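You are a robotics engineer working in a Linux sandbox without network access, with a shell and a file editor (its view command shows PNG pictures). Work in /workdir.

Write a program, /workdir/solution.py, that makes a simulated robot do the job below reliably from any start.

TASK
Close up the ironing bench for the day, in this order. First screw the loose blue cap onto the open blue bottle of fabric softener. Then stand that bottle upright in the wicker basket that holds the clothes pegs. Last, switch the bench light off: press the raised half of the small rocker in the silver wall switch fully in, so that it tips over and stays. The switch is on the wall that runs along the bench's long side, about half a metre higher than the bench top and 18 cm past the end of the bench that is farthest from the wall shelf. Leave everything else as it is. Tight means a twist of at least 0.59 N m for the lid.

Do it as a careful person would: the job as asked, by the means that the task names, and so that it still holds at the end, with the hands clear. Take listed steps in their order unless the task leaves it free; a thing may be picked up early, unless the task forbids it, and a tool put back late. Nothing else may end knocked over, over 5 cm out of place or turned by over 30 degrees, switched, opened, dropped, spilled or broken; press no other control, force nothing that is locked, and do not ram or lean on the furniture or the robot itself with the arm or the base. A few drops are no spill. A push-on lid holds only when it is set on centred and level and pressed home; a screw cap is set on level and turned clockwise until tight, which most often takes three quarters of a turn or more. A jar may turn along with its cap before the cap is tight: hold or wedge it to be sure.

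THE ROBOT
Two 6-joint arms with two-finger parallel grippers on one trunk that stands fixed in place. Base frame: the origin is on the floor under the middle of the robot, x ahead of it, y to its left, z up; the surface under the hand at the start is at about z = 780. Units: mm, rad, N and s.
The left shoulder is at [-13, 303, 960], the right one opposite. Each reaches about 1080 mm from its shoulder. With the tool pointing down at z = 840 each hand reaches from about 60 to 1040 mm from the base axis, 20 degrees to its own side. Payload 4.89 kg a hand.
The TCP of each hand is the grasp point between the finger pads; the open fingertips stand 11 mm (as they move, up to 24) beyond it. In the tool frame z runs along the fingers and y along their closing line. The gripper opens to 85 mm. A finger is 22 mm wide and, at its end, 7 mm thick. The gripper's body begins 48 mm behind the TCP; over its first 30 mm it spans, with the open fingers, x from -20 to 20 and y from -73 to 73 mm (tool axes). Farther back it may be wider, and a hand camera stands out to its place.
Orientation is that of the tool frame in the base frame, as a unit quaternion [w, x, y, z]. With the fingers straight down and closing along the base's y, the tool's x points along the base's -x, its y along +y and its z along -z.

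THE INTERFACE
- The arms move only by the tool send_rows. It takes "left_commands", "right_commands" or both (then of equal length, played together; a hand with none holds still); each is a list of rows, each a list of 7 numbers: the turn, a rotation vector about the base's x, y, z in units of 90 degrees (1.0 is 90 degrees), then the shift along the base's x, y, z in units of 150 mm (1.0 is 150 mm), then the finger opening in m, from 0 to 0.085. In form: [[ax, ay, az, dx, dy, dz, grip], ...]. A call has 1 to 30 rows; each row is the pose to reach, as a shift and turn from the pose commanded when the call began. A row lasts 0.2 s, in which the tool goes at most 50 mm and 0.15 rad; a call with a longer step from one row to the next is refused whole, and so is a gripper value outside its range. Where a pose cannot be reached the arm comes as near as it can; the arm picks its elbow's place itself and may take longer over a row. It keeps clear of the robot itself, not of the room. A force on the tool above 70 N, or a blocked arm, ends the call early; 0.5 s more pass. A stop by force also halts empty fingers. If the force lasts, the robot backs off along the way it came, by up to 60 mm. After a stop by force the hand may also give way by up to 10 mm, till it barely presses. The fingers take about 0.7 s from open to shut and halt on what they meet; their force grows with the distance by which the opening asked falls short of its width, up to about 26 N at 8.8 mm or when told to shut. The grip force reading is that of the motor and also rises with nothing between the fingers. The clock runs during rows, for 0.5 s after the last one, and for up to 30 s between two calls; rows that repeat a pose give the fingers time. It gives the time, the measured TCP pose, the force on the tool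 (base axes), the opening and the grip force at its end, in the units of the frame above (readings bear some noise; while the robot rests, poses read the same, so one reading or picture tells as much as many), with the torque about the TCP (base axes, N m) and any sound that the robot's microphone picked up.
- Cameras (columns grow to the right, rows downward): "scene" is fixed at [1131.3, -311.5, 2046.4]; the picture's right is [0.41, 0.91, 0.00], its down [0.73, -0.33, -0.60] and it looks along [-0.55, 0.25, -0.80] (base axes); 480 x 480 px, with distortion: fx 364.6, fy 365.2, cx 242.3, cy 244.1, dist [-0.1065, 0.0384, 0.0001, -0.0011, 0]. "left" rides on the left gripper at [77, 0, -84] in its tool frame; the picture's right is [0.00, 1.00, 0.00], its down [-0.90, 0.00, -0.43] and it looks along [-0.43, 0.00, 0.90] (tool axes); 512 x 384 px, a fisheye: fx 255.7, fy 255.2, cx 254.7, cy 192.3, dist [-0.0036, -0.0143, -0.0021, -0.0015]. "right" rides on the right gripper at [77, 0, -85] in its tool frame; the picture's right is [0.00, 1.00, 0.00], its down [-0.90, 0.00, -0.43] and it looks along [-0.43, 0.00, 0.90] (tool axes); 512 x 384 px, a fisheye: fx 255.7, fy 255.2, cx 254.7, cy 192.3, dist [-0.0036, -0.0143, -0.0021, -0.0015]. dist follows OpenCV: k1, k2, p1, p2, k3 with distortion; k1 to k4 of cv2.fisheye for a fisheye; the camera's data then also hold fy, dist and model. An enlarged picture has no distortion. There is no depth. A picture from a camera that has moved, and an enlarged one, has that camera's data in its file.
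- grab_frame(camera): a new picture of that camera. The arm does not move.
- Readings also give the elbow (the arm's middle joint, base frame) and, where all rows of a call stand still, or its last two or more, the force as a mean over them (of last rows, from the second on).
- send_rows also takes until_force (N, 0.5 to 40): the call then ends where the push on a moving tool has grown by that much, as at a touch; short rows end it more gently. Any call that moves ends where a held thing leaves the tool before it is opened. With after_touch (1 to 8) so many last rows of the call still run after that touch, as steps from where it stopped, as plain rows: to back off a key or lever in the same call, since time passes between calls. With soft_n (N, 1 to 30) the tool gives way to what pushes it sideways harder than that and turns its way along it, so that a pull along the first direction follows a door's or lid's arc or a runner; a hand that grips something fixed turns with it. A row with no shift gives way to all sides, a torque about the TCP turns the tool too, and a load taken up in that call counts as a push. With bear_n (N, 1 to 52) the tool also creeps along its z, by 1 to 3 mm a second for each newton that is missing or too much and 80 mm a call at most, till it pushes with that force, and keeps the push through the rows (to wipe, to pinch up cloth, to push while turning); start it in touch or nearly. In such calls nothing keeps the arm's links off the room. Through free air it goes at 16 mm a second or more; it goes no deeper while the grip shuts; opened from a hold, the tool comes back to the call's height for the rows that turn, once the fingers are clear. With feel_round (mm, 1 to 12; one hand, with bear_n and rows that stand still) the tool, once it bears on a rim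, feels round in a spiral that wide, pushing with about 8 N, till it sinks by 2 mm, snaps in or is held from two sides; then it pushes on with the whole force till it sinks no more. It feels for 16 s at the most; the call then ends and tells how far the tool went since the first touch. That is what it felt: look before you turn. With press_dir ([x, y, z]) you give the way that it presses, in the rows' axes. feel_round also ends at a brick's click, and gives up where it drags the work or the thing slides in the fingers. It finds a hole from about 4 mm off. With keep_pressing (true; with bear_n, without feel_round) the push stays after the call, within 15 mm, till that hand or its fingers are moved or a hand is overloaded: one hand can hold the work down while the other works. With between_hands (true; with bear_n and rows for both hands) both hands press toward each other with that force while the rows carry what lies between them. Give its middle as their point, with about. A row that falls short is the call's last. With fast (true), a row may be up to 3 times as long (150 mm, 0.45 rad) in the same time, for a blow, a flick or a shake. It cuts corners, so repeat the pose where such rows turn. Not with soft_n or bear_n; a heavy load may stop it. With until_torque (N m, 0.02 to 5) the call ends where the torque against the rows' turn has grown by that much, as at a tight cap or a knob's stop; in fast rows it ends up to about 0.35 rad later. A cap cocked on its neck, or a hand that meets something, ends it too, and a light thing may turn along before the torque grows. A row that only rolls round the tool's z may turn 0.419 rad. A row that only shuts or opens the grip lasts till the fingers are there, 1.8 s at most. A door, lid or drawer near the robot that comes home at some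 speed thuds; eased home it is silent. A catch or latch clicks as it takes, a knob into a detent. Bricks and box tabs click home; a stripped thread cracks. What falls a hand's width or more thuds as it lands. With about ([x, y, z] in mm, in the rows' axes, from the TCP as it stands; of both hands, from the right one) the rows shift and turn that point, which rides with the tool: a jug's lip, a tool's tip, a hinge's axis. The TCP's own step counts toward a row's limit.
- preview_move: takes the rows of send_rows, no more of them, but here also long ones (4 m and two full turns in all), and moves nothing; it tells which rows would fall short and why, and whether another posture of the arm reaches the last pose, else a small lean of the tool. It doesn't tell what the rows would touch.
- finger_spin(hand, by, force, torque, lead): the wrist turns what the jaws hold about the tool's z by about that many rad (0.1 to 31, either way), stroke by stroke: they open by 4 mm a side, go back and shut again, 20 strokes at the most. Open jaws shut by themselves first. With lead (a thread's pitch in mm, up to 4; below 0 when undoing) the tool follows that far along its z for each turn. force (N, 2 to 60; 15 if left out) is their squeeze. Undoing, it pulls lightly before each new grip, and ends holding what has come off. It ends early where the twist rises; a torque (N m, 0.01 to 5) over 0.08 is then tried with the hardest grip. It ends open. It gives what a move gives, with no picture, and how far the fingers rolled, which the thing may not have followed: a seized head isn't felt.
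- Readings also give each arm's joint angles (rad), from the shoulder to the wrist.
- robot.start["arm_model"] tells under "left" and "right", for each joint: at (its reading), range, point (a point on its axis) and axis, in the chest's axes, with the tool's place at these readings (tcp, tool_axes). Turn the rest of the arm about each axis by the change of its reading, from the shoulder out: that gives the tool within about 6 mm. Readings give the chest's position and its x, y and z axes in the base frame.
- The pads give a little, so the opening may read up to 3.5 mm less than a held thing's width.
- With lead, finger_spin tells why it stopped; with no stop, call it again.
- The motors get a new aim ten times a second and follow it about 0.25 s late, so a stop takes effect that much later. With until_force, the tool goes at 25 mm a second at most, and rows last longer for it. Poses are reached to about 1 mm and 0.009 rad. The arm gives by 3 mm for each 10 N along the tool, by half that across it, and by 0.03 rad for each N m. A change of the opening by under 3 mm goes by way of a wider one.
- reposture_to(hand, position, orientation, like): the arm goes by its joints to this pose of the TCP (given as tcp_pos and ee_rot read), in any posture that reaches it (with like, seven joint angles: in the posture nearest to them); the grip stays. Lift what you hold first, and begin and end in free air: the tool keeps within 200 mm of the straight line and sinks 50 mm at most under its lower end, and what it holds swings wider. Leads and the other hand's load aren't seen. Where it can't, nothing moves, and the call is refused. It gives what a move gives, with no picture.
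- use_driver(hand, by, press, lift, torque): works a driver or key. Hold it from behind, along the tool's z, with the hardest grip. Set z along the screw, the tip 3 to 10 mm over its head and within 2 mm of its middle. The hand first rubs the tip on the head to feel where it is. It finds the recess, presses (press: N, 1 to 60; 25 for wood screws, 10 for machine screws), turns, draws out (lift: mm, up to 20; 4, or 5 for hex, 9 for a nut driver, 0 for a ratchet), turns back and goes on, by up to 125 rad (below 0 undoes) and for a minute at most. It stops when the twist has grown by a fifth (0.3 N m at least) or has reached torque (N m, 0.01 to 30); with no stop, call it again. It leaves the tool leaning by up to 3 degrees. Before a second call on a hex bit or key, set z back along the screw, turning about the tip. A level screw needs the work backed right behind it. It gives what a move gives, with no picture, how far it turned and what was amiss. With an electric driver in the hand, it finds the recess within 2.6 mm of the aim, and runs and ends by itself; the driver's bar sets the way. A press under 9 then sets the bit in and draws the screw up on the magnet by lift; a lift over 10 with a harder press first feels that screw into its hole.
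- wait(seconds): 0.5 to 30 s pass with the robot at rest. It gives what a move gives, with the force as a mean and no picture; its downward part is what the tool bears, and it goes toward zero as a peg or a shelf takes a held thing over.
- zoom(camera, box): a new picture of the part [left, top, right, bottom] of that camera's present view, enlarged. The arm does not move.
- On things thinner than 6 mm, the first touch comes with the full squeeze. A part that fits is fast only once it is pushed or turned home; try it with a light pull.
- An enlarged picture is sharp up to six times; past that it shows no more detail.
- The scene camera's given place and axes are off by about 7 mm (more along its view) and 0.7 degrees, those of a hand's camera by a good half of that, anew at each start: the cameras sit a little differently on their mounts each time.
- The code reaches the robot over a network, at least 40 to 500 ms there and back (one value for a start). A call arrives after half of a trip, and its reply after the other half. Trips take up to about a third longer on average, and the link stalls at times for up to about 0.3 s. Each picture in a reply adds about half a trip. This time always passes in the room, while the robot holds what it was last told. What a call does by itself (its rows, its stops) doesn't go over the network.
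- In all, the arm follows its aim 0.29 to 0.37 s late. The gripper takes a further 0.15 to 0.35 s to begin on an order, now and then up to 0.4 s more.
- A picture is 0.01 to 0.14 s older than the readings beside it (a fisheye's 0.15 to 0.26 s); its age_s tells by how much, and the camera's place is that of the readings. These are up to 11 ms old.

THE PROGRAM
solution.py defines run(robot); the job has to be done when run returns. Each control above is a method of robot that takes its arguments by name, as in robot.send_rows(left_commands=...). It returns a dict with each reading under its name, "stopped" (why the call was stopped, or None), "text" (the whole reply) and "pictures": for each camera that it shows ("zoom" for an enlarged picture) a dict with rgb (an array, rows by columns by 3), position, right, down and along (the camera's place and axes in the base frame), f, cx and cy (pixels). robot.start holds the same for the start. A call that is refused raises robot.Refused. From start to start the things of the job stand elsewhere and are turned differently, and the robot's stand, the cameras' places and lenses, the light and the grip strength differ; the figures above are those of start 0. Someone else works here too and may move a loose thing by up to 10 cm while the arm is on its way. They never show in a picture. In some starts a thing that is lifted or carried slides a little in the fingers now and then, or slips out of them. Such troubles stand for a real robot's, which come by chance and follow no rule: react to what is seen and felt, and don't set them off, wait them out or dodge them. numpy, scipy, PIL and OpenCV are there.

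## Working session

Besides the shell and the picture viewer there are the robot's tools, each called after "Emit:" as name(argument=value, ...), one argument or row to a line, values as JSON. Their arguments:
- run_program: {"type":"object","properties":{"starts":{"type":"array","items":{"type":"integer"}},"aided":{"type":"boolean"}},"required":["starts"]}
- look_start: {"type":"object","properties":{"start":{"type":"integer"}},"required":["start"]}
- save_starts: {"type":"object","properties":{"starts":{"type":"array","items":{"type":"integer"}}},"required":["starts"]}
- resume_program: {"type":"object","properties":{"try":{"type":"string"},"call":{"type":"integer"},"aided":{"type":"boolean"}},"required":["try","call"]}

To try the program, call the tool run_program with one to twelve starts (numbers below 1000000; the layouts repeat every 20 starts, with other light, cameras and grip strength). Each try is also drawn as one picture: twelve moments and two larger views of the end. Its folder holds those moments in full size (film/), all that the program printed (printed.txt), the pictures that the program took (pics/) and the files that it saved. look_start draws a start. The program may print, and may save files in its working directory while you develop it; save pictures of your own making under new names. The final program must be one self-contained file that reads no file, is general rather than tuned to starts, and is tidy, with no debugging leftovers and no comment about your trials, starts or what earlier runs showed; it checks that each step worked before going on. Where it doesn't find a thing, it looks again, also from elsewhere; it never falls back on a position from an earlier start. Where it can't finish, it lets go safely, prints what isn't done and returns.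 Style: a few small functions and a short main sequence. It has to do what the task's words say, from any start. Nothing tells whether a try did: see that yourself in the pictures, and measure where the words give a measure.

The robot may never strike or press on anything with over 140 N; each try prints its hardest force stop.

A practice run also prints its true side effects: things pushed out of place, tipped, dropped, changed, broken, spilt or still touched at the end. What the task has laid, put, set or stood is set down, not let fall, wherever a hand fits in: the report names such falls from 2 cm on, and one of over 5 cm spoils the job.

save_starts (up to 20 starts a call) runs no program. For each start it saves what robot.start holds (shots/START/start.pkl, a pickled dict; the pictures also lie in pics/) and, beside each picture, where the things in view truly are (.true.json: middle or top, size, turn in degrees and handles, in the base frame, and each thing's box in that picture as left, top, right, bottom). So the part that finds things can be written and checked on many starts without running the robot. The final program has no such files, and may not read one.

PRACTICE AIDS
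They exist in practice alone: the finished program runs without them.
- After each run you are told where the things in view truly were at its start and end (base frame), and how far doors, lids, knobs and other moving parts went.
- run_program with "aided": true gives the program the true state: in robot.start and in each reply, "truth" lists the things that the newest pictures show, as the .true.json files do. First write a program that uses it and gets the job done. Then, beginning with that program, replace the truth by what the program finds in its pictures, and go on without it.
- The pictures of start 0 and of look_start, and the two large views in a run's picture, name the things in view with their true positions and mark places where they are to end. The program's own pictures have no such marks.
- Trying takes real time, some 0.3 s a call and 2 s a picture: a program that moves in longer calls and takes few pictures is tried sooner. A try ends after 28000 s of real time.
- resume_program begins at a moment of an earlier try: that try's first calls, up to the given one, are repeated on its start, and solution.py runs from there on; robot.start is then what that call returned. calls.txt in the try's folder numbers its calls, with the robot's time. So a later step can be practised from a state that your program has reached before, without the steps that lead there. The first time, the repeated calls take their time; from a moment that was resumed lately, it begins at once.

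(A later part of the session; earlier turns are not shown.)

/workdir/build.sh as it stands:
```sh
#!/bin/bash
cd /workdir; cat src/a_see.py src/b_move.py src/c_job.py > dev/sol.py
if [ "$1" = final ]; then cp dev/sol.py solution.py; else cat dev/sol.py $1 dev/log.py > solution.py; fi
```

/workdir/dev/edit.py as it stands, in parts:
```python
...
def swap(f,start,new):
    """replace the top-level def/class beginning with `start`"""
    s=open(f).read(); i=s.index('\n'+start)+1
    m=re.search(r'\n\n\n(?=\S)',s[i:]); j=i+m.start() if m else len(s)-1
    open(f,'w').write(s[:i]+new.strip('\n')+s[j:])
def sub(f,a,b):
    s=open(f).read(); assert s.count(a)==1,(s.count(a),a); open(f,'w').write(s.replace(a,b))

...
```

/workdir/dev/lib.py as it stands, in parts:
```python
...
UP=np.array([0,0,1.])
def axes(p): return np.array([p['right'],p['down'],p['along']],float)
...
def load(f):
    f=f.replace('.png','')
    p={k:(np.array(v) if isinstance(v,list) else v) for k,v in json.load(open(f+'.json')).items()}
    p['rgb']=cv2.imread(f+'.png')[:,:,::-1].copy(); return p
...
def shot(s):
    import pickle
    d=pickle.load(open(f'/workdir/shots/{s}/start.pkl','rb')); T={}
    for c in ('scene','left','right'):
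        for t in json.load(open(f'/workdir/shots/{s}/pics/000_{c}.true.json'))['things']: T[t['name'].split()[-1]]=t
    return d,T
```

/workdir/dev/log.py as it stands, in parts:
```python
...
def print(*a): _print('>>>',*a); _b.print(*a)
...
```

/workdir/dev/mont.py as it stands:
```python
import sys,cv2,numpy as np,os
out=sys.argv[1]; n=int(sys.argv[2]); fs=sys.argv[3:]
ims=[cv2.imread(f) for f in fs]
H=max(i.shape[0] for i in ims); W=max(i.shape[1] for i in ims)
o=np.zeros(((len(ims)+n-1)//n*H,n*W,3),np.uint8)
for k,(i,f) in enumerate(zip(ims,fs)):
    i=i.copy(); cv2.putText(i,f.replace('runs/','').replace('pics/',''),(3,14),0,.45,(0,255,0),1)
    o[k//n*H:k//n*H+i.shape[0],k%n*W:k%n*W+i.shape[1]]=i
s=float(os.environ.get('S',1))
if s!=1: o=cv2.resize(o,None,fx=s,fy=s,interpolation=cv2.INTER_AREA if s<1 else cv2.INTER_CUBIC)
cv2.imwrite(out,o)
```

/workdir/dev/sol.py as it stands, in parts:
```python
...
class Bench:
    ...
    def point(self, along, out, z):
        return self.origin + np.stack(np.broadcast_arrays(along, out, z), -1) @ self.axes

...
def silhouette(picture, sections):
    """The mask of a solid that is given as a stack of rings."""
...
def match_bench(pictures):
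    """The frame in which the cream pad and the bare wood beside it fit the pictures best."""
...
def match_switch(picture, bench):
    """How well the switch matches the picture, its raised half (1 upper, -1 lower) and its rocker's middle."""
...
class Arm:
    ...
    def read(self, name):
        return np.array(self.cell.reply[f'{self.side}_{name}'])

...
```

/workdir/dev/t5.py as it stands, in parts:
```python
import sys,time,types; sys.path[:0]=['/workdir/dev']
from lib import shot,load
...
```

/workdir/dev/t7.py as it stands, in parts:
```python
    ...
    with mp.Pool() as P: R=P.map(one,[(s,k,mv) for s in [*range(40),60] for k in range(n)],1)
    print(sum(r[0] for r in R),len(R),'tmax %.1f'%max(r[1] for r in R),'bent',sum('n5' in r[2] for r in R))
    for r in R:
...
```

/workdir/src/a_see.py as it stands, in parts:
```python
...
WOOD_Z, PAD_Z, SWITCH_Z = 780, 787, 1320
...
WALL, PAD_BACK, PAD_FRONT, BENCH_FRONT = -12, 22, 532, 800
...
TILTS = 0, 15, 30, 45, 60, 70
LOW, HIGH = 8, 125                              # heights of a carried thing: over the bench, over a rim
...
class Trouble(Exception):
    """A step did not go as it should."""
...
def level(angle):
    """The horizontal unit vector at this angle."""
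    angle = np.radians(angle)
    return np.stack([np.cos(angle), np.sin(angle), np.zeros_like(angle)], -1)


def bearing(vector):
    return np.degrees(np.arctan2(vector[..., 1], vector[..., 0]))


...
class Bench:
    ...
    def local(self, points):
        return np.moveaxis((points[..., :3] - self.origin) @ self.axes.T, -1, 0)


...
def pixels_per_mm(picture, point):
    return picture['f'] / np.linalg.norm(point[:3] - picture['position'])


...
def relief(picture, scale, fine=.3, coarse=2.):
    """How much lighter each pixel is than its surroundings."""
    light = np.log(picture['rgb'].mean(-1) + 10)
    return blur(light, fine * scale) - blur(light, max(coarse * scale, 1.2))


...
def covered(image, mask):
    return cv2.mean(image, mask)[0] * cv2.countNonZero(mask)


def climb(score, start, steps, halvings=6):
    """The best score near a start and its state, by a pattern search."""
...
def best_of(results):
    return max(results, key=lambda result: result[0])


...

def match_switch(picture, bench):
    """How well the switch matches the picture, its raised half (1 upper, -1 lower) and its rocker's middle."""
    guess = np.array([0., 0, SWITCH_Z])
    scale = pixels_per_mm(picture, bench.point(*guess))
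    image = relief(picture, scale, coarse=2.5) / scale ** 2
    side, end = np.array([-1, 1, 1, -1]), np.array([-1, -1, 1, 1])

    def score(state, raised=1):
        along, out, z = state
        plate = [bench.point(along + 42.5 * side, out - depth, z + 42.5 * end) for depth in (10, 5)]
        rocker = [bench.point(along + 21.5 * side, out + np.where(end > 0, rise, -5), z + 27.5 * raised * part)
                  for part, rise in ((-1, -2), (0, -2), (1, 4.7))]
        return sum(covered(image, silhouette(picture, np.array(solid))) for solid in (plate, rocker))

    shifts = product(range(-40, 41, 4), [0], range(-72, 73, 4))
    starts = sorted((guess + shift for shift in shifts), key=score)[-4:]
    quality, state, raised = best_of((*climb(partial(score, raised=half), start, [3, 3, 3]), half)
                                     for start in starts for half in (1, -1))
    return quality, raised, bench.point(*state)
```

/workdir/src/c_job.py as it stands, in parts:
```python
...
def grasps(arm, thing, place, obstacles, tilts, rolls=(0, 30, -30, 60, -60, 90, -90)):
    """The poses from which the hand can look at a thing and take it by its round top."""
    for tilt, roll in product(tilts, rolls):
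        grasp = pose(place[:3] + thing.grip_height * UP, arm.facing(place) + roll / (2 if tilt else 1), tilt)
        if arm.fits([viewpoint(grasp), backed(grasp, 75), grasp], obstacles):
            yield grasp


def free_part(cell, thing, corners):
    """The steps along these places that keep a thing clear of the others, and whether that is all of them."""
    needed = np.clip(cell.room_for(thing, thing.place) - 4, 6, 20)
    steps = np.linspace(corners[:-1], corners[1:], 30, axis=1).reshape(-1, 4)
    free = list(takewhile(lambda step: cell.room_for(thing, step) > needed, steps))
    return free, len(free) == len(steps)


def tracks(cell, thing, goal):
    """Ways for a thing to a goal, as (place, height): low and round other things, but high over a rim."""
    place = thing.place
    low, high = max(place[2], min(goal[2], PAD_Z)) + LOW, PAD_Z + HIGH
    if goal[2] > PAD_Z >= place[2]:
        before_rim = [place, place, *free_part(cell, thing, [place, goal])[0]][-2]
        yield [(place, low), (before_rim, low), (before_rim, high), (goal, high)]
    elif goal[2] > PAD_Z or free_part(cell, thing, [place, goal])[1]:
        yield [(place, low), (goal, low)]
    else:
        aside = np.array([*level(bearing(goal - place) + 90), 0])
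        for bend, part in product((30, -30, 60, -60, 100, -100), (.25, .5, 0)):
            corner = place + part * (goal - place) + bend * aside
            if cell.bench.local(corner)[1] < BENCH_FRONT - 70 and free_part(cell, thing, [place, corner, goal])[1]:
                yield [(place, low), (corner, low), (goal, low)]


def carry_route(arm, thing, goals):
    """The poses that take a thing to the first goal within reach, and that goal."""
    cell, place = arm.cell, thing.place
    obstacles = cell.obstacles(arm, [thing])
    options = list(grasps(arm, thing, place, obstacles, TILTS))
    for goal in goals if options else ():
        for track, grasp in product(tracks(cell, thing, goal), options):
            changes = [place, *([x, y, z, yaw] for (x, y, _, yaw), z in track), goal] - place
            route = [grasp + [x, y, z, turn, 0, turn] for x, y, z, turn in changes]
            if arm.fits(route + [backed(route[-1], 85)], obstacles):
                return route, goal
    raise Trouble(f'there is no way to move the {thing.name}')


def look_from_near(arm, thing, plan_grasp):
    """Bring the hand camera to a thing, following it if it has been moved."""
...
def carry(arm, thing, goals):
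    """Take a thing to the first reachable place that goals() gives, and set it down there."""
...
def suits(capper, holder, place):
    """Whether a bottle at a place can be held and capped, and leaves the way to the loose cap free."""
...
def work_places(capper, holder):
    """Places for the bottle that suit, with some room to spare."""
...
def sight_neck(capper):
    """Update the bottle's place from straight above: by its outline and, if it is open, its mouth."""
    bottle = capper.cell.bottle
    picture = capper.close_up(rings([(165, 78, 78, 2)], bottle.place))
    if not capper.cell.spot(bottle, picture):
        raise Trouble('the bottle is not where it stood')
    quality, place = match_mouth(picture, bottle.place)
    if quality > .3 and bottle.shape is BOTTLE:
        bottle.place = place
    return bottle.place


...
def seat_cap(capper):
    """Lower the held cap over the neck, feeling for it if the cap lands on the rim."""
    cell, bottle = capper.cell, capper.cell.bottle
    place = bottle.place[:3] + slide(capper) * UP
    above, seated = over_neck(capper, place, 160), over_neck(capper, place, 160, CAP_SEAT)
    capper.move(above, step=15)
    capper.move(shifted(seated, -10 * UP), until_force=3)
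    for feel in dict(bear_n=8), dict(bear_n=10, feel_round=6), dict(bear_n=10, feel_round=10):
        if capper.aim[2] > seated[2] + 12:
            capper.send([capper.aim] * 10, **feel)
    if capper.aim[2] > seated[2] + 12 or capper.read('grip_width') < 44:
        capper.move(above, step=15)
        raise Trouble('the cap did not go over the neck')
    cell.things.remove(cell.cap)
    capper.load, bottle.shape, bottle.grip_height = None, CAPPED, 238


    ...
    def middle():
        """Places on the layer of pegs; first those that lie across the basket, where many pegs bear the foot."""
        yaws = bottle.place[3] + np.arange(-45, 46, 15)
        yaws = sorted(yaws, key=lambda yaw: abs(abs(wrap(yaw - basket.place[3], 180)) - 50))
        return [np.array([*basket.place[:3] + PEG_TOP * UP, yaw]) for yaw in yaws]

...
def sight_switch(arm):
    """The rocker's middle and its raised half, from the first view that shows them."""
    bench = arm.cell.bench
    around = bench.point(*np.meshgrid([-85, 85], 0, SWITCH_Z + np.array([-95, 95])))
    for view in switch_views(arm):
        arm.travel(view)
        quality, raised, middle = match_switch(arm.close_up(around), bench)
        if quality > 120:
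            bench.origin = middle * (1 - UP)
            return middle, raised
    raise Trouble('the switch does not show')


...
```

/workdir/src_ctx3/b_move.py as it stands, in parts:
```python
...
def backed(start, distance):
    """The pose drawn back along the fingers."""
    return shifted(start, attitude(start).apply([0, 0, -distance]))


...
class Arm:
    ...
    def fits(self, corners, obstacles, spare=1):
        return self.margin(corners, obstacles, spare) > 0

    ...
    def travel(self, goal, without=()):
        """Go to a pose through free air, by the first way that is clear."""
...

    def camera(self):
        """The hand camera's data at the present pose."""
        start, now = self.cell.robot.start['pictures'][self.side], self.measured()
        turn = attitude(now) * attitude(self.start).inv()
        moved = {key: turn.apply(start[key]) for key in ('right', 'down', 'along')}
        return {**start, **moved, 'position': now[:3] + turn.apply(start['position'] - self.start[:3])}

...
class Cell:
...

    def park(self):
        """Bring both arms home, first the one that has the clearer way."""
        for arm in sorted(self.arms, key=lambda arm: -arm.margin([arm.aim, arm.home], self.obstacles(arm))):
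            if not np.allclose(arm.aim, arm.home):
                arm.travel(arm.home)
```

```bash
cd /workdir; cat > /tmp/e3.py <<'EOF'
import sys; sys.path[:0]=['/workdir/dev']
from edit import *
f='/workdir/src/c_job.py'
swap(f,'def tracks','''def low_tracks(cell, thing, goal, low):
    """Ways for a thing to a goal, as places with heights: just over the bench, straight or round other things."""
    place = thing.place
    aside = np.array([*level(bearing(goal - place) + 90), 0])
    bent = ([place + part * (goal - place) + bend * aside, goal]
            for bend, part in product((30, -30, 60, -60, 100, -100), (.25, .5, 0)))
    for corners in [[goal]] if free_part(cell, thing, [place, goal])[1] else bent:
        if cell.bench.local(corners[0])[1] < BENCH_FRONT - 70 and free_part(cell, thing, [place, *corners])[1]:
            yield [(corner, low) for corner in (place, *corners)]


def high_tracks(cell, thing, goal, low):
    """Ways for a thing to a goal over what lies between: rising just before it, or at once."""
    place, high = thing.place, PAD_Z + HIGH
    for rise in [place, place, *free_part(cell, thing, [place, goal])[0]][-2], place:
        yield [(place, low), (rise, low), (rise, high), (goal, high)]
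''')
swap(f,'def carry_route','''def carry_route(arm, thing, goals):
    """The poses that take a thing to the first goal within reach, by a low way if there is one, and that goal."""
    cell, place = arm.cell, thing.place
    obstacles = cell.obstacles(arm, [thing])
    options = list(grasps(arm, thing, place, obstacles, TILTS))
    for tracks, ends in zip((low_tracks, high_tracks), tee(goals if options else ())):
        for goal in ends:
            low = max(place[2], min(goal[2], PAD_Z)) + LOW
            for track, grasp in product(tracks(cell, thing, goal, low), options):
                changes = [place, *([x, y, z, yaw] for (x, y, _, yaw), z in track), goal] - place
                route = [grasp + [x, y, z, turn, 0, turn] for x, y, z, turn in changes]
                if arm.fits(route + [backed(route[-1], 85)], obstacles):
                    return route, goal
    raise Trouble(f'there is no way to move the {thing.name}')
''')
sub(f,'''    bottle = capper.cell.bottle
    for _ in range(3):
        if not suits(capper, holder, bottle.place):
            carry(capper, bottle, lambda: work_places(capper, holder))
''','''    cell, bottle = capper.cell, capper.cell.bottle
    for _ in range(3):
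        if not suits(capper, holder, bottle.place):
            in_reach = list(grasps(capper, bottle, bottle.place, cell.obstacles(capper, [bottle]), TILTS))
            carry(capper if in_reach else holder, bottle, lambda: work_places(capper, holder))
            holder.park()
''')
sub('/workdir/src/a_see.py','takewhile','takewhile, tee')
b='/workdir/src/b_move.py'
sub(b,'''            if not np.allclose(arm.aim, arm.home):
                arm.travel(arm.home)''','''            arm.park()''')
sub(b,'''    def camera(self):''','''    def park(self):
        if not np.allclose(self.aim, self.home):
            self.travel(self.home)

    def camera(self):''')
EOF
python /tmp/e3.py; ./build.sh; cd dev; sed -i "s/'bent',sum('n5' in r\[2\] for r in R)/'bent',sum('n5' in r[2] for r in R),'high',sum('n6' in r[2] for r in R)/" t7.py; time OMP_NUM_THREADS=1 python t7.py 0 6;  time OMP_NUM_THREADS=1 python t7.py 1 12
```

```text
246 246 tmax 2.9 bent 48 high 0
486 492 tmax 18.7 bent 48 high 13
0.0 10 6 right cap [-19. -76.   0.   0.] b[759. 467.] c[701. 673.] k[667. 246.]  TROUBLE stage there is no way to move the bottle
5.3 12 5 right cap [ 74. -62.   0.   0.] b[754. 466.] c[802. 663.] k[643. 209.] stage 310 n4  TROUBLE cap there is no way to move the cap
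0.0 12 9 right cap [ 29. -66.   0.   0.] b[751. 441.] c[740. 663.] k[619. 197.]  TROUBLE stage there is no way to move the bottle
6.8 19 0 right cap [-17. -75.   0.   0.] b[727. 469.] c[700. 675.] k[506. 274.] stage 286 n4  TROUBLE cap there is no way to move the cap
0.0 32 11 right cap [ 28. -83.   0.   0.] b[737. 452.] c[739. 678.] k[616. 207.]  TROUBLE stage there is no way to move the bottle
9.4 39 1 left cap [79. -9.  0.  0.] b[728. 495.] c[797. 630.] k[508. 285.] stage 259 n4  TROUBLE cap there is no way to move the cap
real	1m38.655s
user	3m13.685s
sys	0m1.550s

real	4m24.441s
user	8m33.650s
sys	0m3.094s
```

```bash
cd /workdir; grep -h "match_switch" runs/02[012]_start*/log.txt | awk '{print $2}' | sort -n | tr '\n' ' '; echo; grep -h "match_bench" runs/02[012]_start*/log.txt | awk '{print $2}' | sort -n | tr '\n' ' '; echo; grep -B2 match_switch runs/022_start72/log.txt; ls runs/022_start72/pics | tail -8
```

```text
[ [ [ [ [ [ [ [ [ [ [ [ 132.05 211.22 272.03 276.14 287.16 288.63 289.75 292.10 298.51 304.14 305.10 307.37 308.82 309.80 316.34 319.18 320.38 323.07 326.93 329.96 333.08 351.37 
0.18 0.21 0.21 0.21 0.22 0.22 0.23 0.23 0.23 0.24 0.24 0.24 0.25 0.25 0.26 0.26 0.26 0.27 0.27 0.27 0.27 0.28 0.28 0.28 0.28 0.29 0.29 0.29 0.29 0.31 0.31 0.31 0.33 0.33 0.34 0.35 
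139 253.9 switch_light_off>sight_switch>travel>move l [168.3, 525.3, 1374.7] F [0.2, -0.1, -0.3] T [0.01, -0.02, 0.01] w 0.0 26.9 q6 113
140 switch_light_off>sight_switch>close_up>zoom zoom {'camera': 'left', 'box': [24, 90, 198, 307]}
       match_switch 132.05 1 [ 173.9  680.  1340. ] 0.7s
160_zoom.json
160_zoom.png
163_scene.json
163_scene.png
167_zoom.json
167_zoom.png
175_scene.json
175_scene.png
```

```bash
cd /workdir; python dev/mont.py /tmp/m.png 3 runs/022_start72/pics/167_zoom.png runs/022_start72/pics/163_scene.png runs/022_start72/pics/175_scene.png
```

```text
(no output)
```

View /tmp/m.png

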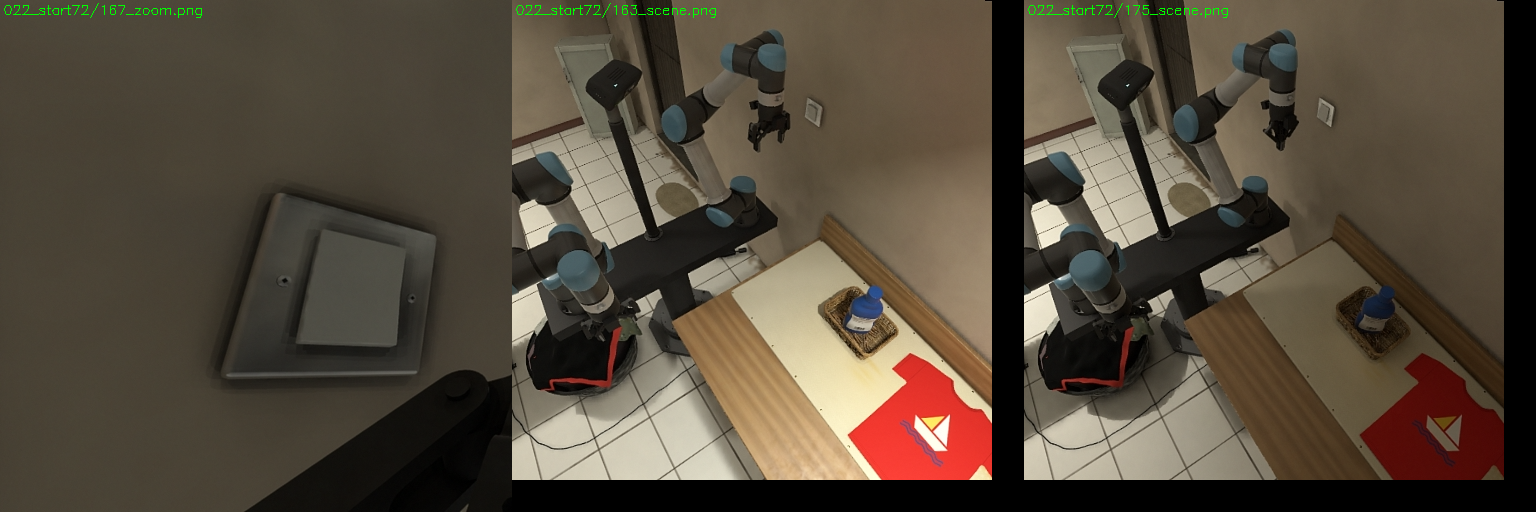

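```bash
cd /workdir/dev; cat > t9.py <<'EOF'
from t5 import *
import glob,re
np.set_printoptions(precision=1)
for run in sorted(glob.glob('../runs/02[12]_start*')):
    s=int(run.split('start')[1]); L=open(run+'/log.txt').read()
    if 'match_switch' not in L: continue
    f=sorted(glob.glob(run+'/pics/*_zoom.png'))[-1]; p=load(f)
    m=re.findall(r'match_switch (\S+) (\S+) \[(.*?)\]',L)[-1]; mid=np.array(m[2].split(),float)
    q,b=match_bench([load(f'{run}/pics/000_{c}.png') for c in('scene','left','right')])
    q0,r,x=match_switch(p,b)
    # paint the switch out
    mask=silhouette(p,np.array([[x+a*60*b.axes[0]+z*60*UP-d*b.axes[1] for a in(-1,1) for z in(-1,1)] for d in(-6,12)]))
    p2=dict(p,rgb=cv2.inpaint(p['rgb'],mask,5,cv2.INPAINT_TELEA))
    print(s,'%.0f'%q0,r,b.local(x),'without: %.0f'%match_switch(p2,b)[0])
EOF
python t9.py; python -c "
from lib import *
for s in (12,32): print(shot(s)[1]['rocker'])"
```

```text
48 276 1 [   6.4   -2.6 1338.9] without: 32
50 310 1 [   4.1   -4.4 1345.4] without: 29
51 323 1 [   3.    -3.5 1343.3] without: 31
52 314 1 [   8.8  -11.5 1342.6] without: 31
53 327 1 [  -6.9    3.7 1342.8] without: 31
54 287 1 [  -1.1    9.  1341.8] without: 28
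55 307 1 [   7.8   -8.9 1338. ] without: 34
56 299 1 [  -3.8   -0.8 1345.2] without: 26
57 292 1 [   6.9  -16.8 1339.1] without: 33
58 304 1 [   0.7    9.  1341.4] without: 36
59 347 1 [   1.2   -2.3 1344.8] without: 28
49 272 1 [   6.5  -15.  1338.3] without: 32
52 320 1 [   8.8  -10.6 1342.5] without: 31
61 305 1 [   0.6    0.5 1342.2] without: 29
62 333 1 [  -1.5   -1.8 1347.4] without: 34
63 289 1 [   5.2   -7.  1340.8] without: 37
64 319 1 [   2.     9.3 1344. ] without: 33
65 309 1 [   3.1   -1.7 1339.3] without: 31
66 330 1 [  -3.4    2.2 1345.2] without: 28
67 230 1 [   3.    -6.6 1344.3] without: 28
70 289 1 [  -4.    -4.5 1341.4] without: 32
72 117 1 [   0.3    4.3 1336. ] without: 30
{'name': 'bench light switch rocker', 'centre': [180.0, 665.0, 1343.0], 'handles': [[180.0, 665.0, 1323.0]], 'moves': 'turns', 'axis': [1.0, 0.0, 0.0], 'pivot': [180.0, 666.0, 1343.0], 'now': 7.0, 'shut_open': [-7.0, 7.0]}
{'name': 'bench light switch rocker', 'centre': [180.0, 665.0, 1343.0], 'handles': [[180.0, 665.0, 1323.0]], 'moves': 'turns', 'axis': [1.0, 0.0, 0.0], 'pivot': [180.0, 666.0, 1343.0], 'now': 7.0, 'shut_open': [-7.0, 7.0]}
```

```bash
cd /workdir/dev; cat > t9.py <<'EOF'
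from t5 import *
import glob,re
np.set_printoptions(precision=1)
ims=[]
for run in sorted(glob.glob('../runs/02[12]_start*')):
    s=int(run.split('start')[1]); L=open(run+'/log.txt').read()
    if 'match_switch' not in L: continue
    f=sorted(glob.glob(run+'/pics/*_zoom.png'))[-1]; p=load(f)
    q,b=match_bench([load(f'{run}/pics/000_{c}.png') for c in('scene','left','right')])
    q0,r,x=match_switch(p,b); T=np.array(shot(s%20)[1]['rocker']['centre'])
    print(s,'%.0f'%q0,r,b.axes@(x-T))
    if s in(72,67,57):
        im=np.clip(p['rgb'][:,:,::-1]*1.6,0,255).astype(np.uint8).copy(); along,out,z=b.local(x)
        side, end = np.array([-1, 1, 1, -1]), np.array([-1, -1, 1, 1])
        plate = [b.point(along + 42.5 * side, out - depth, z + 42.5 * end) for depth in (10, 5)]
        rocker = [b.point(along + 21.5 * side, out + np.where(end > 0, rise, -5), z + 27.5 * r * part) for part, rise in ((-1, -2), (0, -2), (1, 4.7))]
        for so in plate,rocker:
            cv2.drawContours(im,cv2.findContours(silhouette(p,np.array(so)),0,1)[0],-1,(0,255,0),1)
        ims.append(cv2.resize(im,(480,600)))
cv2.imwrite('/tmp/m.png',np.hstack(ims))
EOF
python t9.py
```

```text
48 276 1 [ 1.5 -2.1 -4.1]
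50 310 1 [ 5.9 -1.5  2.4]
51 323 1 [ 5.  -8.2  0.3]
52 314 1 [ 1.2 -4.4 -0.4]
53 327 1 [-1.6  4.9 -0.2]
54 287 1 [-1.6 -0.2 -1.2]
55 307 1 [ 1.1 -7.6 -5. ]
56 299 1 [ 3.7 -2.   2.2]
57 292 1 [  3.7 -10.2  -3.9]
58 304 1 [ 4.3  3.8 -1.6]
59 347 1 [ 1.2 -3.3  1.8]
49 272 1 [  5.6 -10.4  -4.7]
52 320 1 [ 1.1 -3.5 -0.5]
61 305 1 [-2.1  1.7 -0.8]
62 333 1 [-0.2 -4.5  4.4]
63 289 1 [-1.5 -5.8 -2.2]
64 319 1 [5.6 0.1 1. ]
65 309 1 [ 0.4 -0.4 -3.7]
66 330 1 [ 1.9 -3.3  2.2]
67 230 1 [1.  2.4 1.3]
70 289 1 [-8.  -5.5 -1.6]
72 117 1 [ -1.9 -12.8  -7. ]
```

View /tmp/m.png

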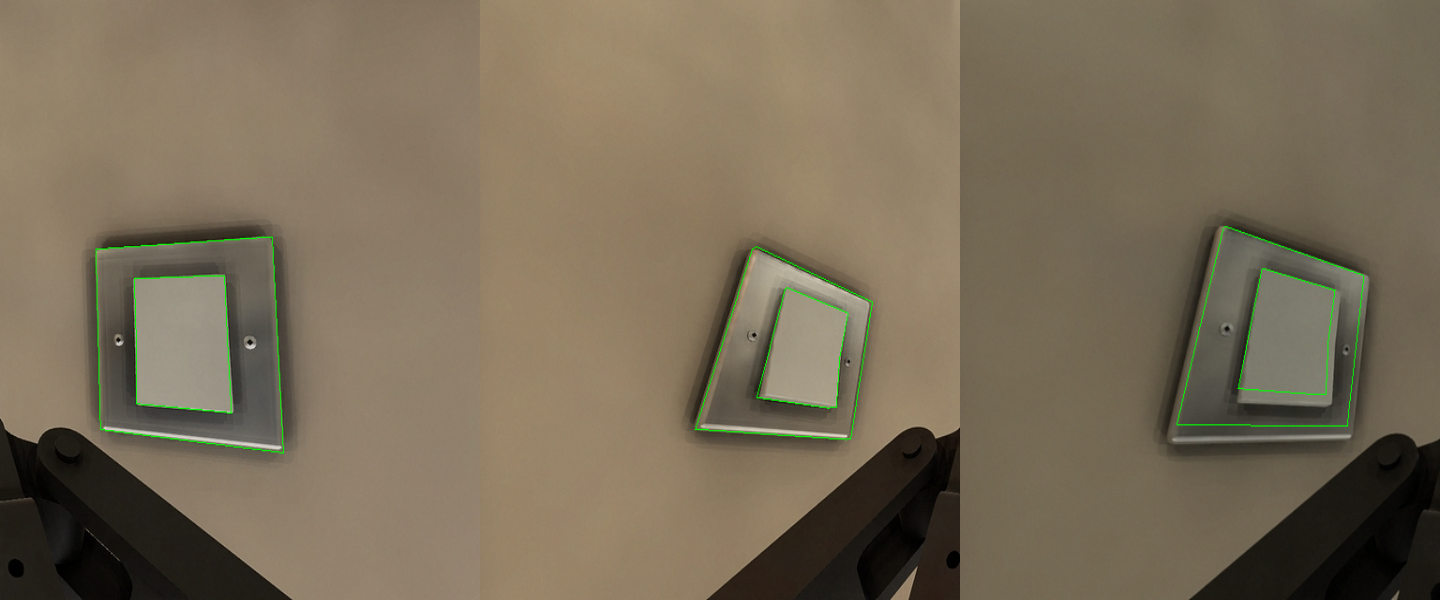

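```bash
cd /workdir; cat > /tmp/e4.py <<'EOF'
import sys; sys.path[:0]=['/workdir/dev']
from edit import *
f='/workdir/src/a_see.py'
swap(f,'def match_switch','''def match_switch(picture, bench):
    """How well the switch matches the picture, its raised half (1 upper, -1 lower) and its rocker's middle."""
    guess = bench.point(0, 0, SWITCH_Z)
    scale = pixels_per_mm(picture, guess)
    image = relief(picture, scale, coarse=2.5) / scale ** 2
    axes = np.array([bench.axes[0], (picture['position'] - guess) * scale / picture['f'], UP])
    side, end = np.array([-1, 1, 1, -1]), np.array([-1, -1, 1, 1])

    def score(shift, raised=1):
        along, out, z = bench.local(guess + shift @ axes)
        plate = [bench.point(along + 42.5 * side, out - depth, z + 42.5 * end) for depth in (10, 5)]
        rocker = [bench.point(along + 21.5 * side, out + np.where(end > 0, rise, -5), z + 27.5 * raised * part)
                  for part, rise in ((-1, -2), (0, -2), (1, 4.7))]
        return sum(covered(image, silhouette(picture, np.array(solid))) for solid in (plate, rocker))

    starts = [start for nearer in (-15, 0, 15)
              for start in sorted(product(range(-40, 41, 4), [nearer], range(-72, 73, 4)), key=score)[-3:]]
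    quality, shift, raised = best_of((*climb(partial(score, raised=half), start, [3, 6, 3]), half)
                                     for start in starts for half in (1, -1))
    return quality, raised, guess + shift @ axes
''')
sub('/workdir/src/c_job.py','quality > 120','quality > 100')
EOF
python /tmp/e4.py; ./build.sh; cd dev; time python t9.py
```

```text
48 276 1 [ 1.4 -2.3 -4.2]
50 310 1 [ 5.8 -2.2  2.3]
51 323 1 [ 5.  -8.1  0.4]
52 316 1 [ 1.2 -3.8 -0.4]
53 327 1 [-1.5  5.  -0.2]
54 311 1 [-1.4  2.6 -1.2]
55 308 1 [ 1.1 -7.9 -5. ]
56 298 1 [ 3.7 -2.1  2.3]
57 292 1 [  3.8 -10.3  -3.9]
58 304 1 [ 4.4  4.  -1.6]
59 350 1 [ 1.5 -2.9  2. ]
49 272 1 [  5.6 -10.4  -4.6]
52 320 1 [ 1.1 -3.8 -0.3]
61 305 1 [-2.1  2.  -0.9]
62 333 1 [-0.1 -4.2  4.4]
63 288 1 [-1.6 -5.9 -2.1]
64 319 1 [5.6 0.2 1. ]
65 309 1 [ 0.4 -0.6 -3.7]
66 330 1 [ 2.  -3.2  2.2]
67 291 1 [-0.9 -3.2  0.3]
70 290 1 [-7.8 -4.8 -1.5]
72 323 1 [ 2.8  4.2 -0.6]
real	1m12.267s
user	1m8.593s
sys	0m4.787s
```

```bash
cd /workdir; sed -i 's/quality > 100/quality > 140/' src/c_job.py; ./build.sh
```

```text
(no output)
```

Emit:
run_program(
  starts=[60,80,72,68,69,71,73,74,75,76,77,79],
)

```text
start 60: the program ran to its end; ended at 223 s after 125 calls; force stops 0; side effects: none; picture: runs/024_start60/film.png
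truly, at the start (base frame, mm): fabric softener middle [815.0, -483.0, 918.0], turned 63.0 degrees; wicker basket middle [793.0, -203.0, 832.0], turned -140.0 degrees; bench light switch rocker middle [633.0, 378.0, 1343.0], turned to 7.0 degrees (shut -7.0, open 7.0)
truly, at the end (base frame, mm): fabric softener middle [789.0, -202.0, 936.0], turned 88.0 degrees; wicker basket middle [793.0, -203.0, 832.0], turned -140.0 degrees; bench light switch rocker middle [633.0, 378.0, 1343.0], turned to -7.0 degrees (shut -7.0, open 7.0)
truly, parts that move: bench light switch rocker turns from -7 (shut) to 7 (open) degrees: 7 at the start, -7 to 7 on the way, -7 at the end
The cap is tight: 0.84 N m.
The bottle stands in the basket.
The light is off.

start 80: the program ran to its end; ended at 236 s after 132 calls; force stops 0; side effects: none; picture: runs/024_start80/film.png
truly, at the start (base frame, mm): fabric softener middle [815.0, -483.0, 918.0], turned 63.0 degrees; wicker basket middle [793.0, -203.0, 832.0], turned -140.0 degrees; bench light switch rocker middle [633.0, 378.0, 1343.0], turned to 7.0 degrees (shut -7.0, open 7.0)
truly, at the end (base frame, mm): fabric softener middle [793.0, -205.0, 936.0], turned 90.0 degrees; wicker basket middle [793.0, -203.0, 832.0], turned -140.0 degrees; bench light switch rocker middle [633.0, 378.0, 1343.0], turned to -7.0 degrees (shut -7.0, open 7.0)
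truly, parts that move: bench light switch rocker turns from -7 (shut) to 7 (open) degrees: 7 at the start, -7 to 7 on the way, -7 at the end
The cap is tight: 0.82 N m.
The bottle stands in the basket.
The light is off.

start 72: the program ran to its end; ended at 270 s after 148 calls; force stops 0; side effects: none; picture: runs/024_start72/film.png
truly, at the start (base frame, mm): fabric softener middle [926.0, 197.0, 918.0], turned -46.0 degrees; wicker basket middle [804.0, 459.0, 832.0], turned 180.0 degrees; bench light switch rocker middle [180.0, 665.0, 1343.0], turned to 7.0 degrees (shut -7.0, open 7.0)
truly, at the end (base frame, mm): fabric softener middle [803.0, 459.0, 936.0], turned 43.0 degrees; wicker basket middle [804.0, 459.0, 832.0], turned 180.0 degrees; bench light switch rocker middle [180.0, 665.0, 1343.0], turned to -7.0 degrees (shut -7.0, open 7.0)
truly, parts that move: bench light switch rocker turns from -7 (shut) to 7 (open) degrees: 7 at the start, -7 to 7 on the way, -7 at the end
The cap is tight: 0.84 N m.
The bottle stands in the basket.
The light is off.

start 68: the program ran to its end; ended at 173 s after 101 calls; force stops 0; side effects: none; picture: runs/024_start68/film.png
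truly, at the start (base frame, mm): fabric softener middle [748.0, -400.0, 918.0], turned 112.0 degrees; wicker basket middle [1040.0, -274.0, 832.0], turned 51.0 degrees; bench light switch rocker middle [668.0, 342.0, 1343.0], turned to 7.0 degrees (shut -7.0, open 7.0)
truly, at the end (base frame, mm): fabric softener middle [1033.0, -278.0, 936.0], turned 96.0 degrees; wicker basket middle [1040.0, -274.0, 832.0], turned 51.0 degrees; bench light switch rocker middle [668.0, 342.0, 1343.0], turned to -7.0 degrees (shut -7.0, open 7.0)
truly, parts that move: bench light switch rocker turns from -7 (shut) to 7 (open) degrees: 7 at the start, -7 to 7 on the way, -7 at the end
The cap is tight: 0.83 N m.
The bottle stands in the basket.
The light is off.

start 69: the program ran to its end; ended at 268 s after 131 calls; force stops 0; side effects: none; picture: runs/024_start69/film.png
truly, at the start (base frame, mm): fabric softener middle [713.0, -341.0, 918.0], turned 6.0 degrees; wicker basket middle [919.0, -102.0, 832.0], turned 145.0 degrees; bench light switch rocker middle [668.0, 342.0, 1343.0], turned to 7.0 degrees (shut -7.0, open 7.0)
truly, at the end (base frame, mm): fabric softener middle [915.0, -103.0, 936.0], turned 5.0 degrees; wicker basket middle [919.0, -102.0, 832.0], turned 145.0 degrees; bench light switch rocker middle [668.0, 342.0, 1343.0], turned to -7.0 degrees (shut -7.0, open 7.0)
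truly, parts that move: bench light switch rocker turns from -7 (shut) to 7 (open) degrees: 7 at the start, -7 to 7 on the way, -7 at the end
The cap is tight: 0.83 N m.
The bottle stands in the basket.
The light is off.

start 71: the program ran to its end; ended at 226 s after 120 calls; force stops 0; side effects: none; picture: runs/024_start71/film.png
truly, at the start (base frame, mm): fabric softener middle [812.0, -415.0, 918.0], turned -42.0 degrees; wicker basket middle [1025.0, -234.0, 832.0], turned 96.0 degrees; bench light switch rocker middle [668.0, 342.0, 1343.0], turned to 7.0 degrees (shut -7.0, open 7.0)
truly, at the end (base frame, mm): fabric softener middle [1025.0, -232.0, 936.0], turned -32.0 degrees; wicker basket middle [1025.0, -234.0, 832.0], turned 96.0 degrees; bench light switch rocker middle [668.0, 342.0, 1343.0], turned to -7.0 degrees (shut -7.0, open 7.0)
truly, parts that move: bench light switch rocker turns from -7 (shut) to 7 (open) degrees: 7 at the start, -7 to 7 on the way, -7 at the end
The cap is tight: 0.83 N m.
The bottle stands in the basket.
The light is off.

start 73: the program ran to its end; ended at 212 s after 107 calls; force stops 0; side effects: none; picture: runs/024_start73/film.png
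truly, at the start (base frame, mm): fabric softener middle [680.0, -260.0, 918.0], turned 143.0 degrees; wicker basket middle [999.0, -274.0, 832.0], turned -135.0 degrees; bench light switch rocker middle [633.0, 378.0, 1343.0], turned to 7.0 degrees (shut -7.0, open 7.0)
truly, at the end (base frame, mm): fabric softener middle [978.0, -278.0, 936.0], turned 157.0 degrees; wicker basket middle [999.0, -274.0, 832.0], turned -135.0 degrees; bench light switch rocker middle [633.0, 378.0, 1343.0], turned to -7.0 degrees (shut -7.0, open 7.0)
truly, parts that move: bench light switch rocker turns from -7 (shut) to 7 (open) degrees: 7 at the start, -7 to 7 on the way, -7 at the end
The cap is tight: 0.83 N m.
The bottle stands in the basket.
The light is off.

start 74: the program ran to its end; ended at 177 s after 109 calls; force stops 0; side effects: none; picture: runs/024_start74/film.png
truly, at the start (base frame, mm): fabric softener middle [662.0, -334.0, 918.0], turned 5.0 degrees; wicker basket middle [833.0, -202.0, 832.0], turned -29.0 degrees; bench light switch rocker middle [633.0, 378.0, 1343.0], turned to 7.0 degrees (shut -7.0, open 7.0)
truly, at the end (base frame, mm): fabric softener middle [833.0, -209.0, 936.0], turned 20.0 degrees; wicker basket middle [833.0, -202.0, 832.0], turned -29.0 degrees; bench light switch rocker middle [633.0, 378.0, 1343.0], turned to -7.0 degrees (shut -7.0, open 7.0)
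truly, parts that move: bench light switch rocker turns from -7 (shut) to 7 (open) degrees: 7 at the start, -7 to 7 on the way, -7 at the end
The cap is tight: 0.82 N m.
The bottle stands in the basket.
The light is off.

start 75: the program ran to its end; ended at 329 s after 144 calls; force stops 0; side effects: none; picture: runs/024_start75/film.png
truly, at the start (base frame, mm): fabric softener middle [838.0, -483.0, 918.0], turned -125.0 degrees; wicker basket middle [900.0, -199.0, 832.0], turned -128.0 degrees; bench light switch rocker middle [633.0, 378.0, 1343.0], turned to 7.0 degrees (shut -7.0, open 7.0)
truly, at the end (base frame, mm): fabric softener middle [892.0, -197.0, 936.0], turned -91.0 degrees; wicker basket middle [900.0, -199.0, 832.0], turned -128.0 degrees; bench light switch rocker middle [633.0, 378.0, 1343.0], turned to -7.0 degrees (shut -7.0, open 7.0)
truly, parts that move: bench light switch rocker turns from -7 (shut) to 7 (open) degrees: 7 at the start, -7 to 7 on the way, -7 at the end
The cap is tight: 0.87 N m.
The bottle stands in the basket.
The light is off.

start 76: the program ran to its end; ended at 215 s after 131 calls; force stops 0; side effects: none; picture: runs/024_start76/film.png
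truly, at the start (base frame, mm): fabric softener middle [701.0, -258.0, 918.0], turned -135.0 degrees; wicker basket middle [943.0, -189.0, 832.0], turned -21.0 degrees; bench light switch rocker middle [633.0, 378.0, 1343.0], turned to 7.0 degrees (shut -7.0, open 7.0)
truly, at the end (base frame, mm): fabric softener middle [935.0, -189.0, 936.0], turned -84.0 degrees; wicker basket middle [943.0, -189.0, 832.0], turned -21.0 degrees; bench light switch rocker middle [633.0, 378.0, 1343.0], turned to -7.0 degrees (shut -7.0, open 7.0)
truly, parts that move: bench light switch rocker turns from -7 (shut) to 7 (open) degrees: 7 at the start, -7 to 7 on the way, -7 at the end
The cap is tight: 0.84 N m.
The bottle stands in the basket.
The light is off.

start 77: the program ran to its end; ended at 182 s after 101 calls; force stops 0; side effects: none; picture: runs/024_start77/film.png
truly, at the start (base frame, mm): fabric softener middle [714.0, -313.0, 918.0], turned 137.0 degrees; wicker basket middle [859.0, -127.0, 832.0], turned -98.0 degrees; bench light switch rocker middle [668.0, 342.0, 1343.0], turned to 7.0 degrees (shut -7.0, open 7.0)
truly, at the end (base frame, mm): fabric softener middle [859.0, -128.0, 936.0], turned 122.0 degrees; wicker basket middle [859.0, -127.0, 832.0], turned -98.0 degrees; bench light switch rocker middle [668.0, 342.0, 1343.0], turned to -7.0 degrees (shut -7.0, open 7.0)
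truly, parts that move: bench light switch rocker turns from -7 (shut) to 7 (open) degrees: 7 at the start, -7 to 7 on the way, -7 at the end
The cap is tight: 0.86 N m.
The bottle stands in the basket.
The light is off.

start 79: the program ran to its end; ended at 454 s after 210 calls; force stops 0; side effects: none; picture: runs/024_start79/film.png
truly, at the start (base frame, mm): fabric softener middle [915.0, 189.0, 918.0], turned -39.0 degrees; wicker basket middle [695.0, 385.0, 832.0], turned 80.0 degrees; bench light switch rocker middle [180.0, 665.0, 1343.0], turned to 7.0 degrees (shut -7.0, open 7.0)
truly, at the end (base frame, mm): fabric softener middle [693.0, 387.0, 936.0], turned 37.0 degrees; wicker basket middle [695.0, 385.0, 832.0], turned 80.0 degrees; bench light switch rocker middle [180.0, 665.0, 1343.0], turned to -7.0 degrees (shut -7.0, open 7.0)
truly, parts that move: bench light switch rocker turns from -7 (shut) to 7 (open) degrees: 7 at the start, -7 to 7 on the way, -7 at the end
Trouble: the bottle has been moved.
The cap is tight: 0.97 N m.
The bottle stands in the basket.
The light is off.
```

```bash
cd /workdir; grep -n -B28 -A3 "Trouble" runs/024_start79/log.txt | cut -c1-230; cat dev/st.py; python dev/st.py 024
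```

```text
76-58 130.2 fetch_cap>look_from_near>plan_grasp>carry>glide>lift>move l [902.6, 65.8, 824.7] F [-0.8, 0.3, -0.4] T [0.02, 0.01, -0.01] w 49.1 35.8 q6 -47
77-59 fetch_cap>look_from_near>plan_grasp>carry>glide>lift>slide>load_depth>close_up>zoom zoom {'camera': 'left', 'box': [135, 144, 371, 353]}
78-       match_shape 0.82 [902.6  65.8 802.    0. ] 0.0s
79-       slide 0.50 0.0s
80-60 143.3 fetch_cap>look_from_near>plan_grasp>carry>glide>move l [907.7, 360.8, 824.6] F [-0.5, -0.6, -0.3] T [0.02, -0.01, 0.0] w 49.1 36.5 q6 -68
81-61 147.3 fetch_cap>look_from_near>plan_grasp>carry>glide>move l [908.9, 419.5, 823.7] F [0.7, -0.3, 0.2] T [0.01, 0.01, 0.02] w 49.1 36.1 q6 -72
82-62 fetch_cap>look_from_near>plan_grasp>carry>slide>load_depth>close_up>zoom zoom {'camera': 'left', 'box': [135, 144, 371, 353]}
83-       match_shape 0.75 [908.9 419.5 801.2   0. ] 0.0s
84-       slide 0.25 0.0s
85-63 149.6 fetch_cap>look_from_near>plan_grasp>carry>set_down>move l [908.7, 419.5, 822.6] F [-0.2, -0.5, 0.8] T [-0.01, 0.0, -0.02] w 49.1 36.3 q6 -72
86-64 151.5 fetch_cap>look_from_near>plan_grasp>carry>set_down>move l [909.0, 419.6, 816.3] F [0.2, -0.1, 0.9] T [0.01, 0.0, -0.01] w 49.1 36.8 q6 -72 stopped in row 5 (left hand): the force on the tool changed by as much as was a
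87-65 152.9 fetch_cap>look_from_near>plan_grasp>carry>set_down>move l [908.9, 419.6, 816.4] F [0.2, -0.7, 1.5] T [0.04, 0.0, -0.03] w 49.1 36.5 q6 -72 stopped in row 3 (left hand): the force on the tool changed by as much as was a
88-66 155.0 fetch_cap>look_from_near>plan_grasp>carry>set_down>grip l [908.9, 419.6, 816.4] F [0.0, 0.5, 0.4] T [-0.03, -0.02, 0.0] w 85.0 0.0 q6 -72
89-67 157.6 fetch_cap>look_from_near>plan_grasp>carry>move l [897.9, 438.5, 898.1] F [-0.4, 0.8, 0.0] T [-0.02, 0.01, 0.0] w 85.0 0.1 q6 -73
90-69 163.5 fetch_cap>look_from_near>travel>move l [937.0, 491.5, 905.8] F [-0.6, 0.0, 0.8] T [0.01, 0.03, 0.03] w 85.0 0.1 q6 56
91-70 fetch_cap>look_from_near>close_up>zoom zoom {'camera': 'left', 'box': [157, 0, 352, 172]}
92-       match_shape 0.89 [905.9 423.5 787.    0. ] 0.0s
93-72 166.2 fetch_cap>pick_up>take>travel>move l [904.2, 423.4, 890.5] F [0.3, 0.3, 0.2] T [0.0, 0.03, -0.01] w 85.0 0.2 q6 60
94-73 170.8 fetch_cap>pick_up>take>move l [903.4, 422.6, 816.5] F [0.3, -0.5, -0.4] T [-0.01, -0.01, 0.0] w 85.0 0.1 q6 60
95-74 173.3 fetch_cap>pick_up>take>grip l [903.4, 422.6, 816.6] F [1.0, 0.2, 0.5] T [-0.02, 0.02, 0.01] w 48.6 36.0 q6 60
96-75 fetch_cap>pick_up>load_depth>close_up>zoom zoom {'camera': 'left', 'box': [130, 153, 376, 366]}
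97-       match_shape 0.83 [903.4 422.6 798.9   0. ] 0.0s
98-76 176.1 fetch_cap>move l [905.9, 423.4, 875.4] F [-0.1, -0.2, 0.1] T [-0.01, 0.02, 0.0] w 48.6 36.2 q6 60
99-78 180.2 hold_bottle>travel>move l [745.2, 127.6, 1115.8] F [0.0, 0.6, 0.2] T [0.01, 0.02, -0.01] w 48.6 36.1 q6 84
100-80 184.0 hold_bottle>travel>move r [583.9, 31.6, 1005.7] F [0.0, -0.1, 0.6] T [0.0, 0.02, 0.01] w 84.9 0.1 q6 15
101-81 hold_bottle>sight_neck>close_up>zoom zoom {'camera': 'left', 'box': [177, 3, 332, 153]}
102-       match_shape 0.82 [707.6  62.6 780.    8.8] 0.1s
103-       match_mouth 0.72962844 [710.2  63.6 780.    8.8] 0.0s
104:>>> Trouble: the bottle has been moved.
105-83 188.7 clear_hands>let_go>travel>move l [905.6, 423.4, 875.8] F [-0.1, 0.0, -0.3] T [0.0, 0.01, 0.02] w 48.6 36.5 q6 60
106-84 192.4 clear_hands>let_go>set_down>move l [905.6, 423.5, 821.7] F [0.8, 0.4, -0.7] T [-0.02, -0.03, 0.0] w 48.6 36.4 q6 60
107-85 194.3 clear_hands>let_go>set_down>move l [905.5, 423.5, 816.7] F [-0.1, 0.0, -0.3] T [0.01, -0.02, 0.0] w 48.6 36.5 q6 60 stopped in row 5 (left hand): the force on the tool changed by as much as was asked; the commanded po
import re,glob,sys,numpy as np
num=lambda s:[float(x) for x in re.findall(r'-?\d+\.?\d*',s)]
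for f in sorted(sum([glob.glob(f'runs/{p}*/log.txt') for p in sys.argv[1:]],[])):
    L=open(f).read().split('\n'); tilt=0; sl=[]; q={}; halts=0; feel=0; extra=[]; finds=0; turn=[]
    for a,l in zip(['']+L,L):
        if 'TRUE fabric' in l: tilt=max(tilt,num(l)[-1])
        w=l.split()
        if not w: continue
        if w[0]=='slide': sl.append(round(float(w[1])))
        if w[0]=='match_shape':
            k='hand' if 'load_depth' in a else 'survey' if 'survey' in a else 'bask' if 'sight_basket' in a else 'near'
            q[k]=min(q.get(k,9),float(w[1]))
        if w[0] in('match_mouth','match_bench'): q[w[0][6:]]=min(q.get(w[0][6:],9),float(w[1]))
        if w[0]=='match_switch': q['sw']=float(w[1])*float(w[2])
        if 'glide>move' in l and 'stopped' in l: halts+=1
        if len(w)>2 and w[2]=='seat_cap': feel+=1
        if len(w)>2 and w[2].startswith('tighten'): turn.append(num(l.split('q6')[1])[0]) if 'q6' in l else 0
        if 'survey>frame' in l: finds+=1
        if 'PREVIEW' in l: extra.append('P')
        if 'heard' in l: extra.append(l.split('heard:')[1].split()[0])
        if 'Trouble' in l or 'While' in l: extra.append('T')
    print(f.split('/')[1],'tilt',int(tilt),'slides',[s for s in sl if abs(s)>3],'halts',halts,'feel',feel,'turn',int(160+turn[-1]*(1 if 'tighten r' in ''.join(L) else -1)) if turn else None,'finds',finds,' '.join(f'{k} {v:.2f}'.replace('0.','.') if k!='sw' else f'sw {v:.0f}' for k,v in sorted(q.items())),*extra)
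024_start60 tilt 0 slides [] halts 0 feel 2 turn 259 finds 2 bask .86 bench .33 hand .65 mouth .41 near .70 survey .54 sw 353 click
024_start68 tilt 0 slides [] halts 0 feel 2 turn 260 finds 2 bask .68 bench .32 hand .83 mouth .46 near .56 survey .61 sw 309 click
024_start69 tilt 0 slides [] halts 0 feel 2 turn 263 finds 2 bask .70 bench .24 hand .71 mouth .64 near .79 survey .58 sw 299 click
024_start71 tilt 0 slides [] halts 0 feel 2 turn 261 finds 2 bask .54 bench .30 hand .69 mouth .83 near .60 survey .60 sw 291 click
024_start72 tilt 0 slides [] halts 0 feel 0 turn 265 finds 2 bask .58 bench .18 hand .70 mouth .93 near .71 survey .59 sw 316 click
024_start73 tilt 0 slides [] halts 0 feel 2 turn 271 finds 2 bask .66 bench .30 hand .81 mouth .47 near .62 survey .58 sw 311 click
024_start74 tilt 0 slides [10] halts 0 feel 2 turn 259 finds 2 bask .58 bench .23 hand .61 mouth .57 near .78 survey .60 sw 293 click
024_start75 tilt 0 slides [] halts 0 feel 2 turn 256 finds 3 bask .59 bench .32 hand .60 mouth .52 near .65 survey .40 sw 320 click
024_start76 tilt 0 slides [] halts 0 feel 2 turn 261 finds 2 bask .68 bench .25 hand .71 mouth .58 near .65 survey .65 sw 351 click
024_start77 tilt 0 slides [] halts 0 feel 2 turn 260 finds 2 bask .75 bench .28 hand .61 mouth .62 near .73 survey .81 sw 358 click
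024_start79 tilt 0 slides [] halts 0 feel 0 turn 265 finds 4 bask .51 bench .26 hand .75 mouth .73 near .00 survey .64 sw -320 T click
024_start80 tilt 0 slides [4, 4, 5, 4] halts 0 feel 2 turn 263 finds 2 bask .70 bench .34 hand .65 mouth .61 near .75 survey .57 sw 338 click
```

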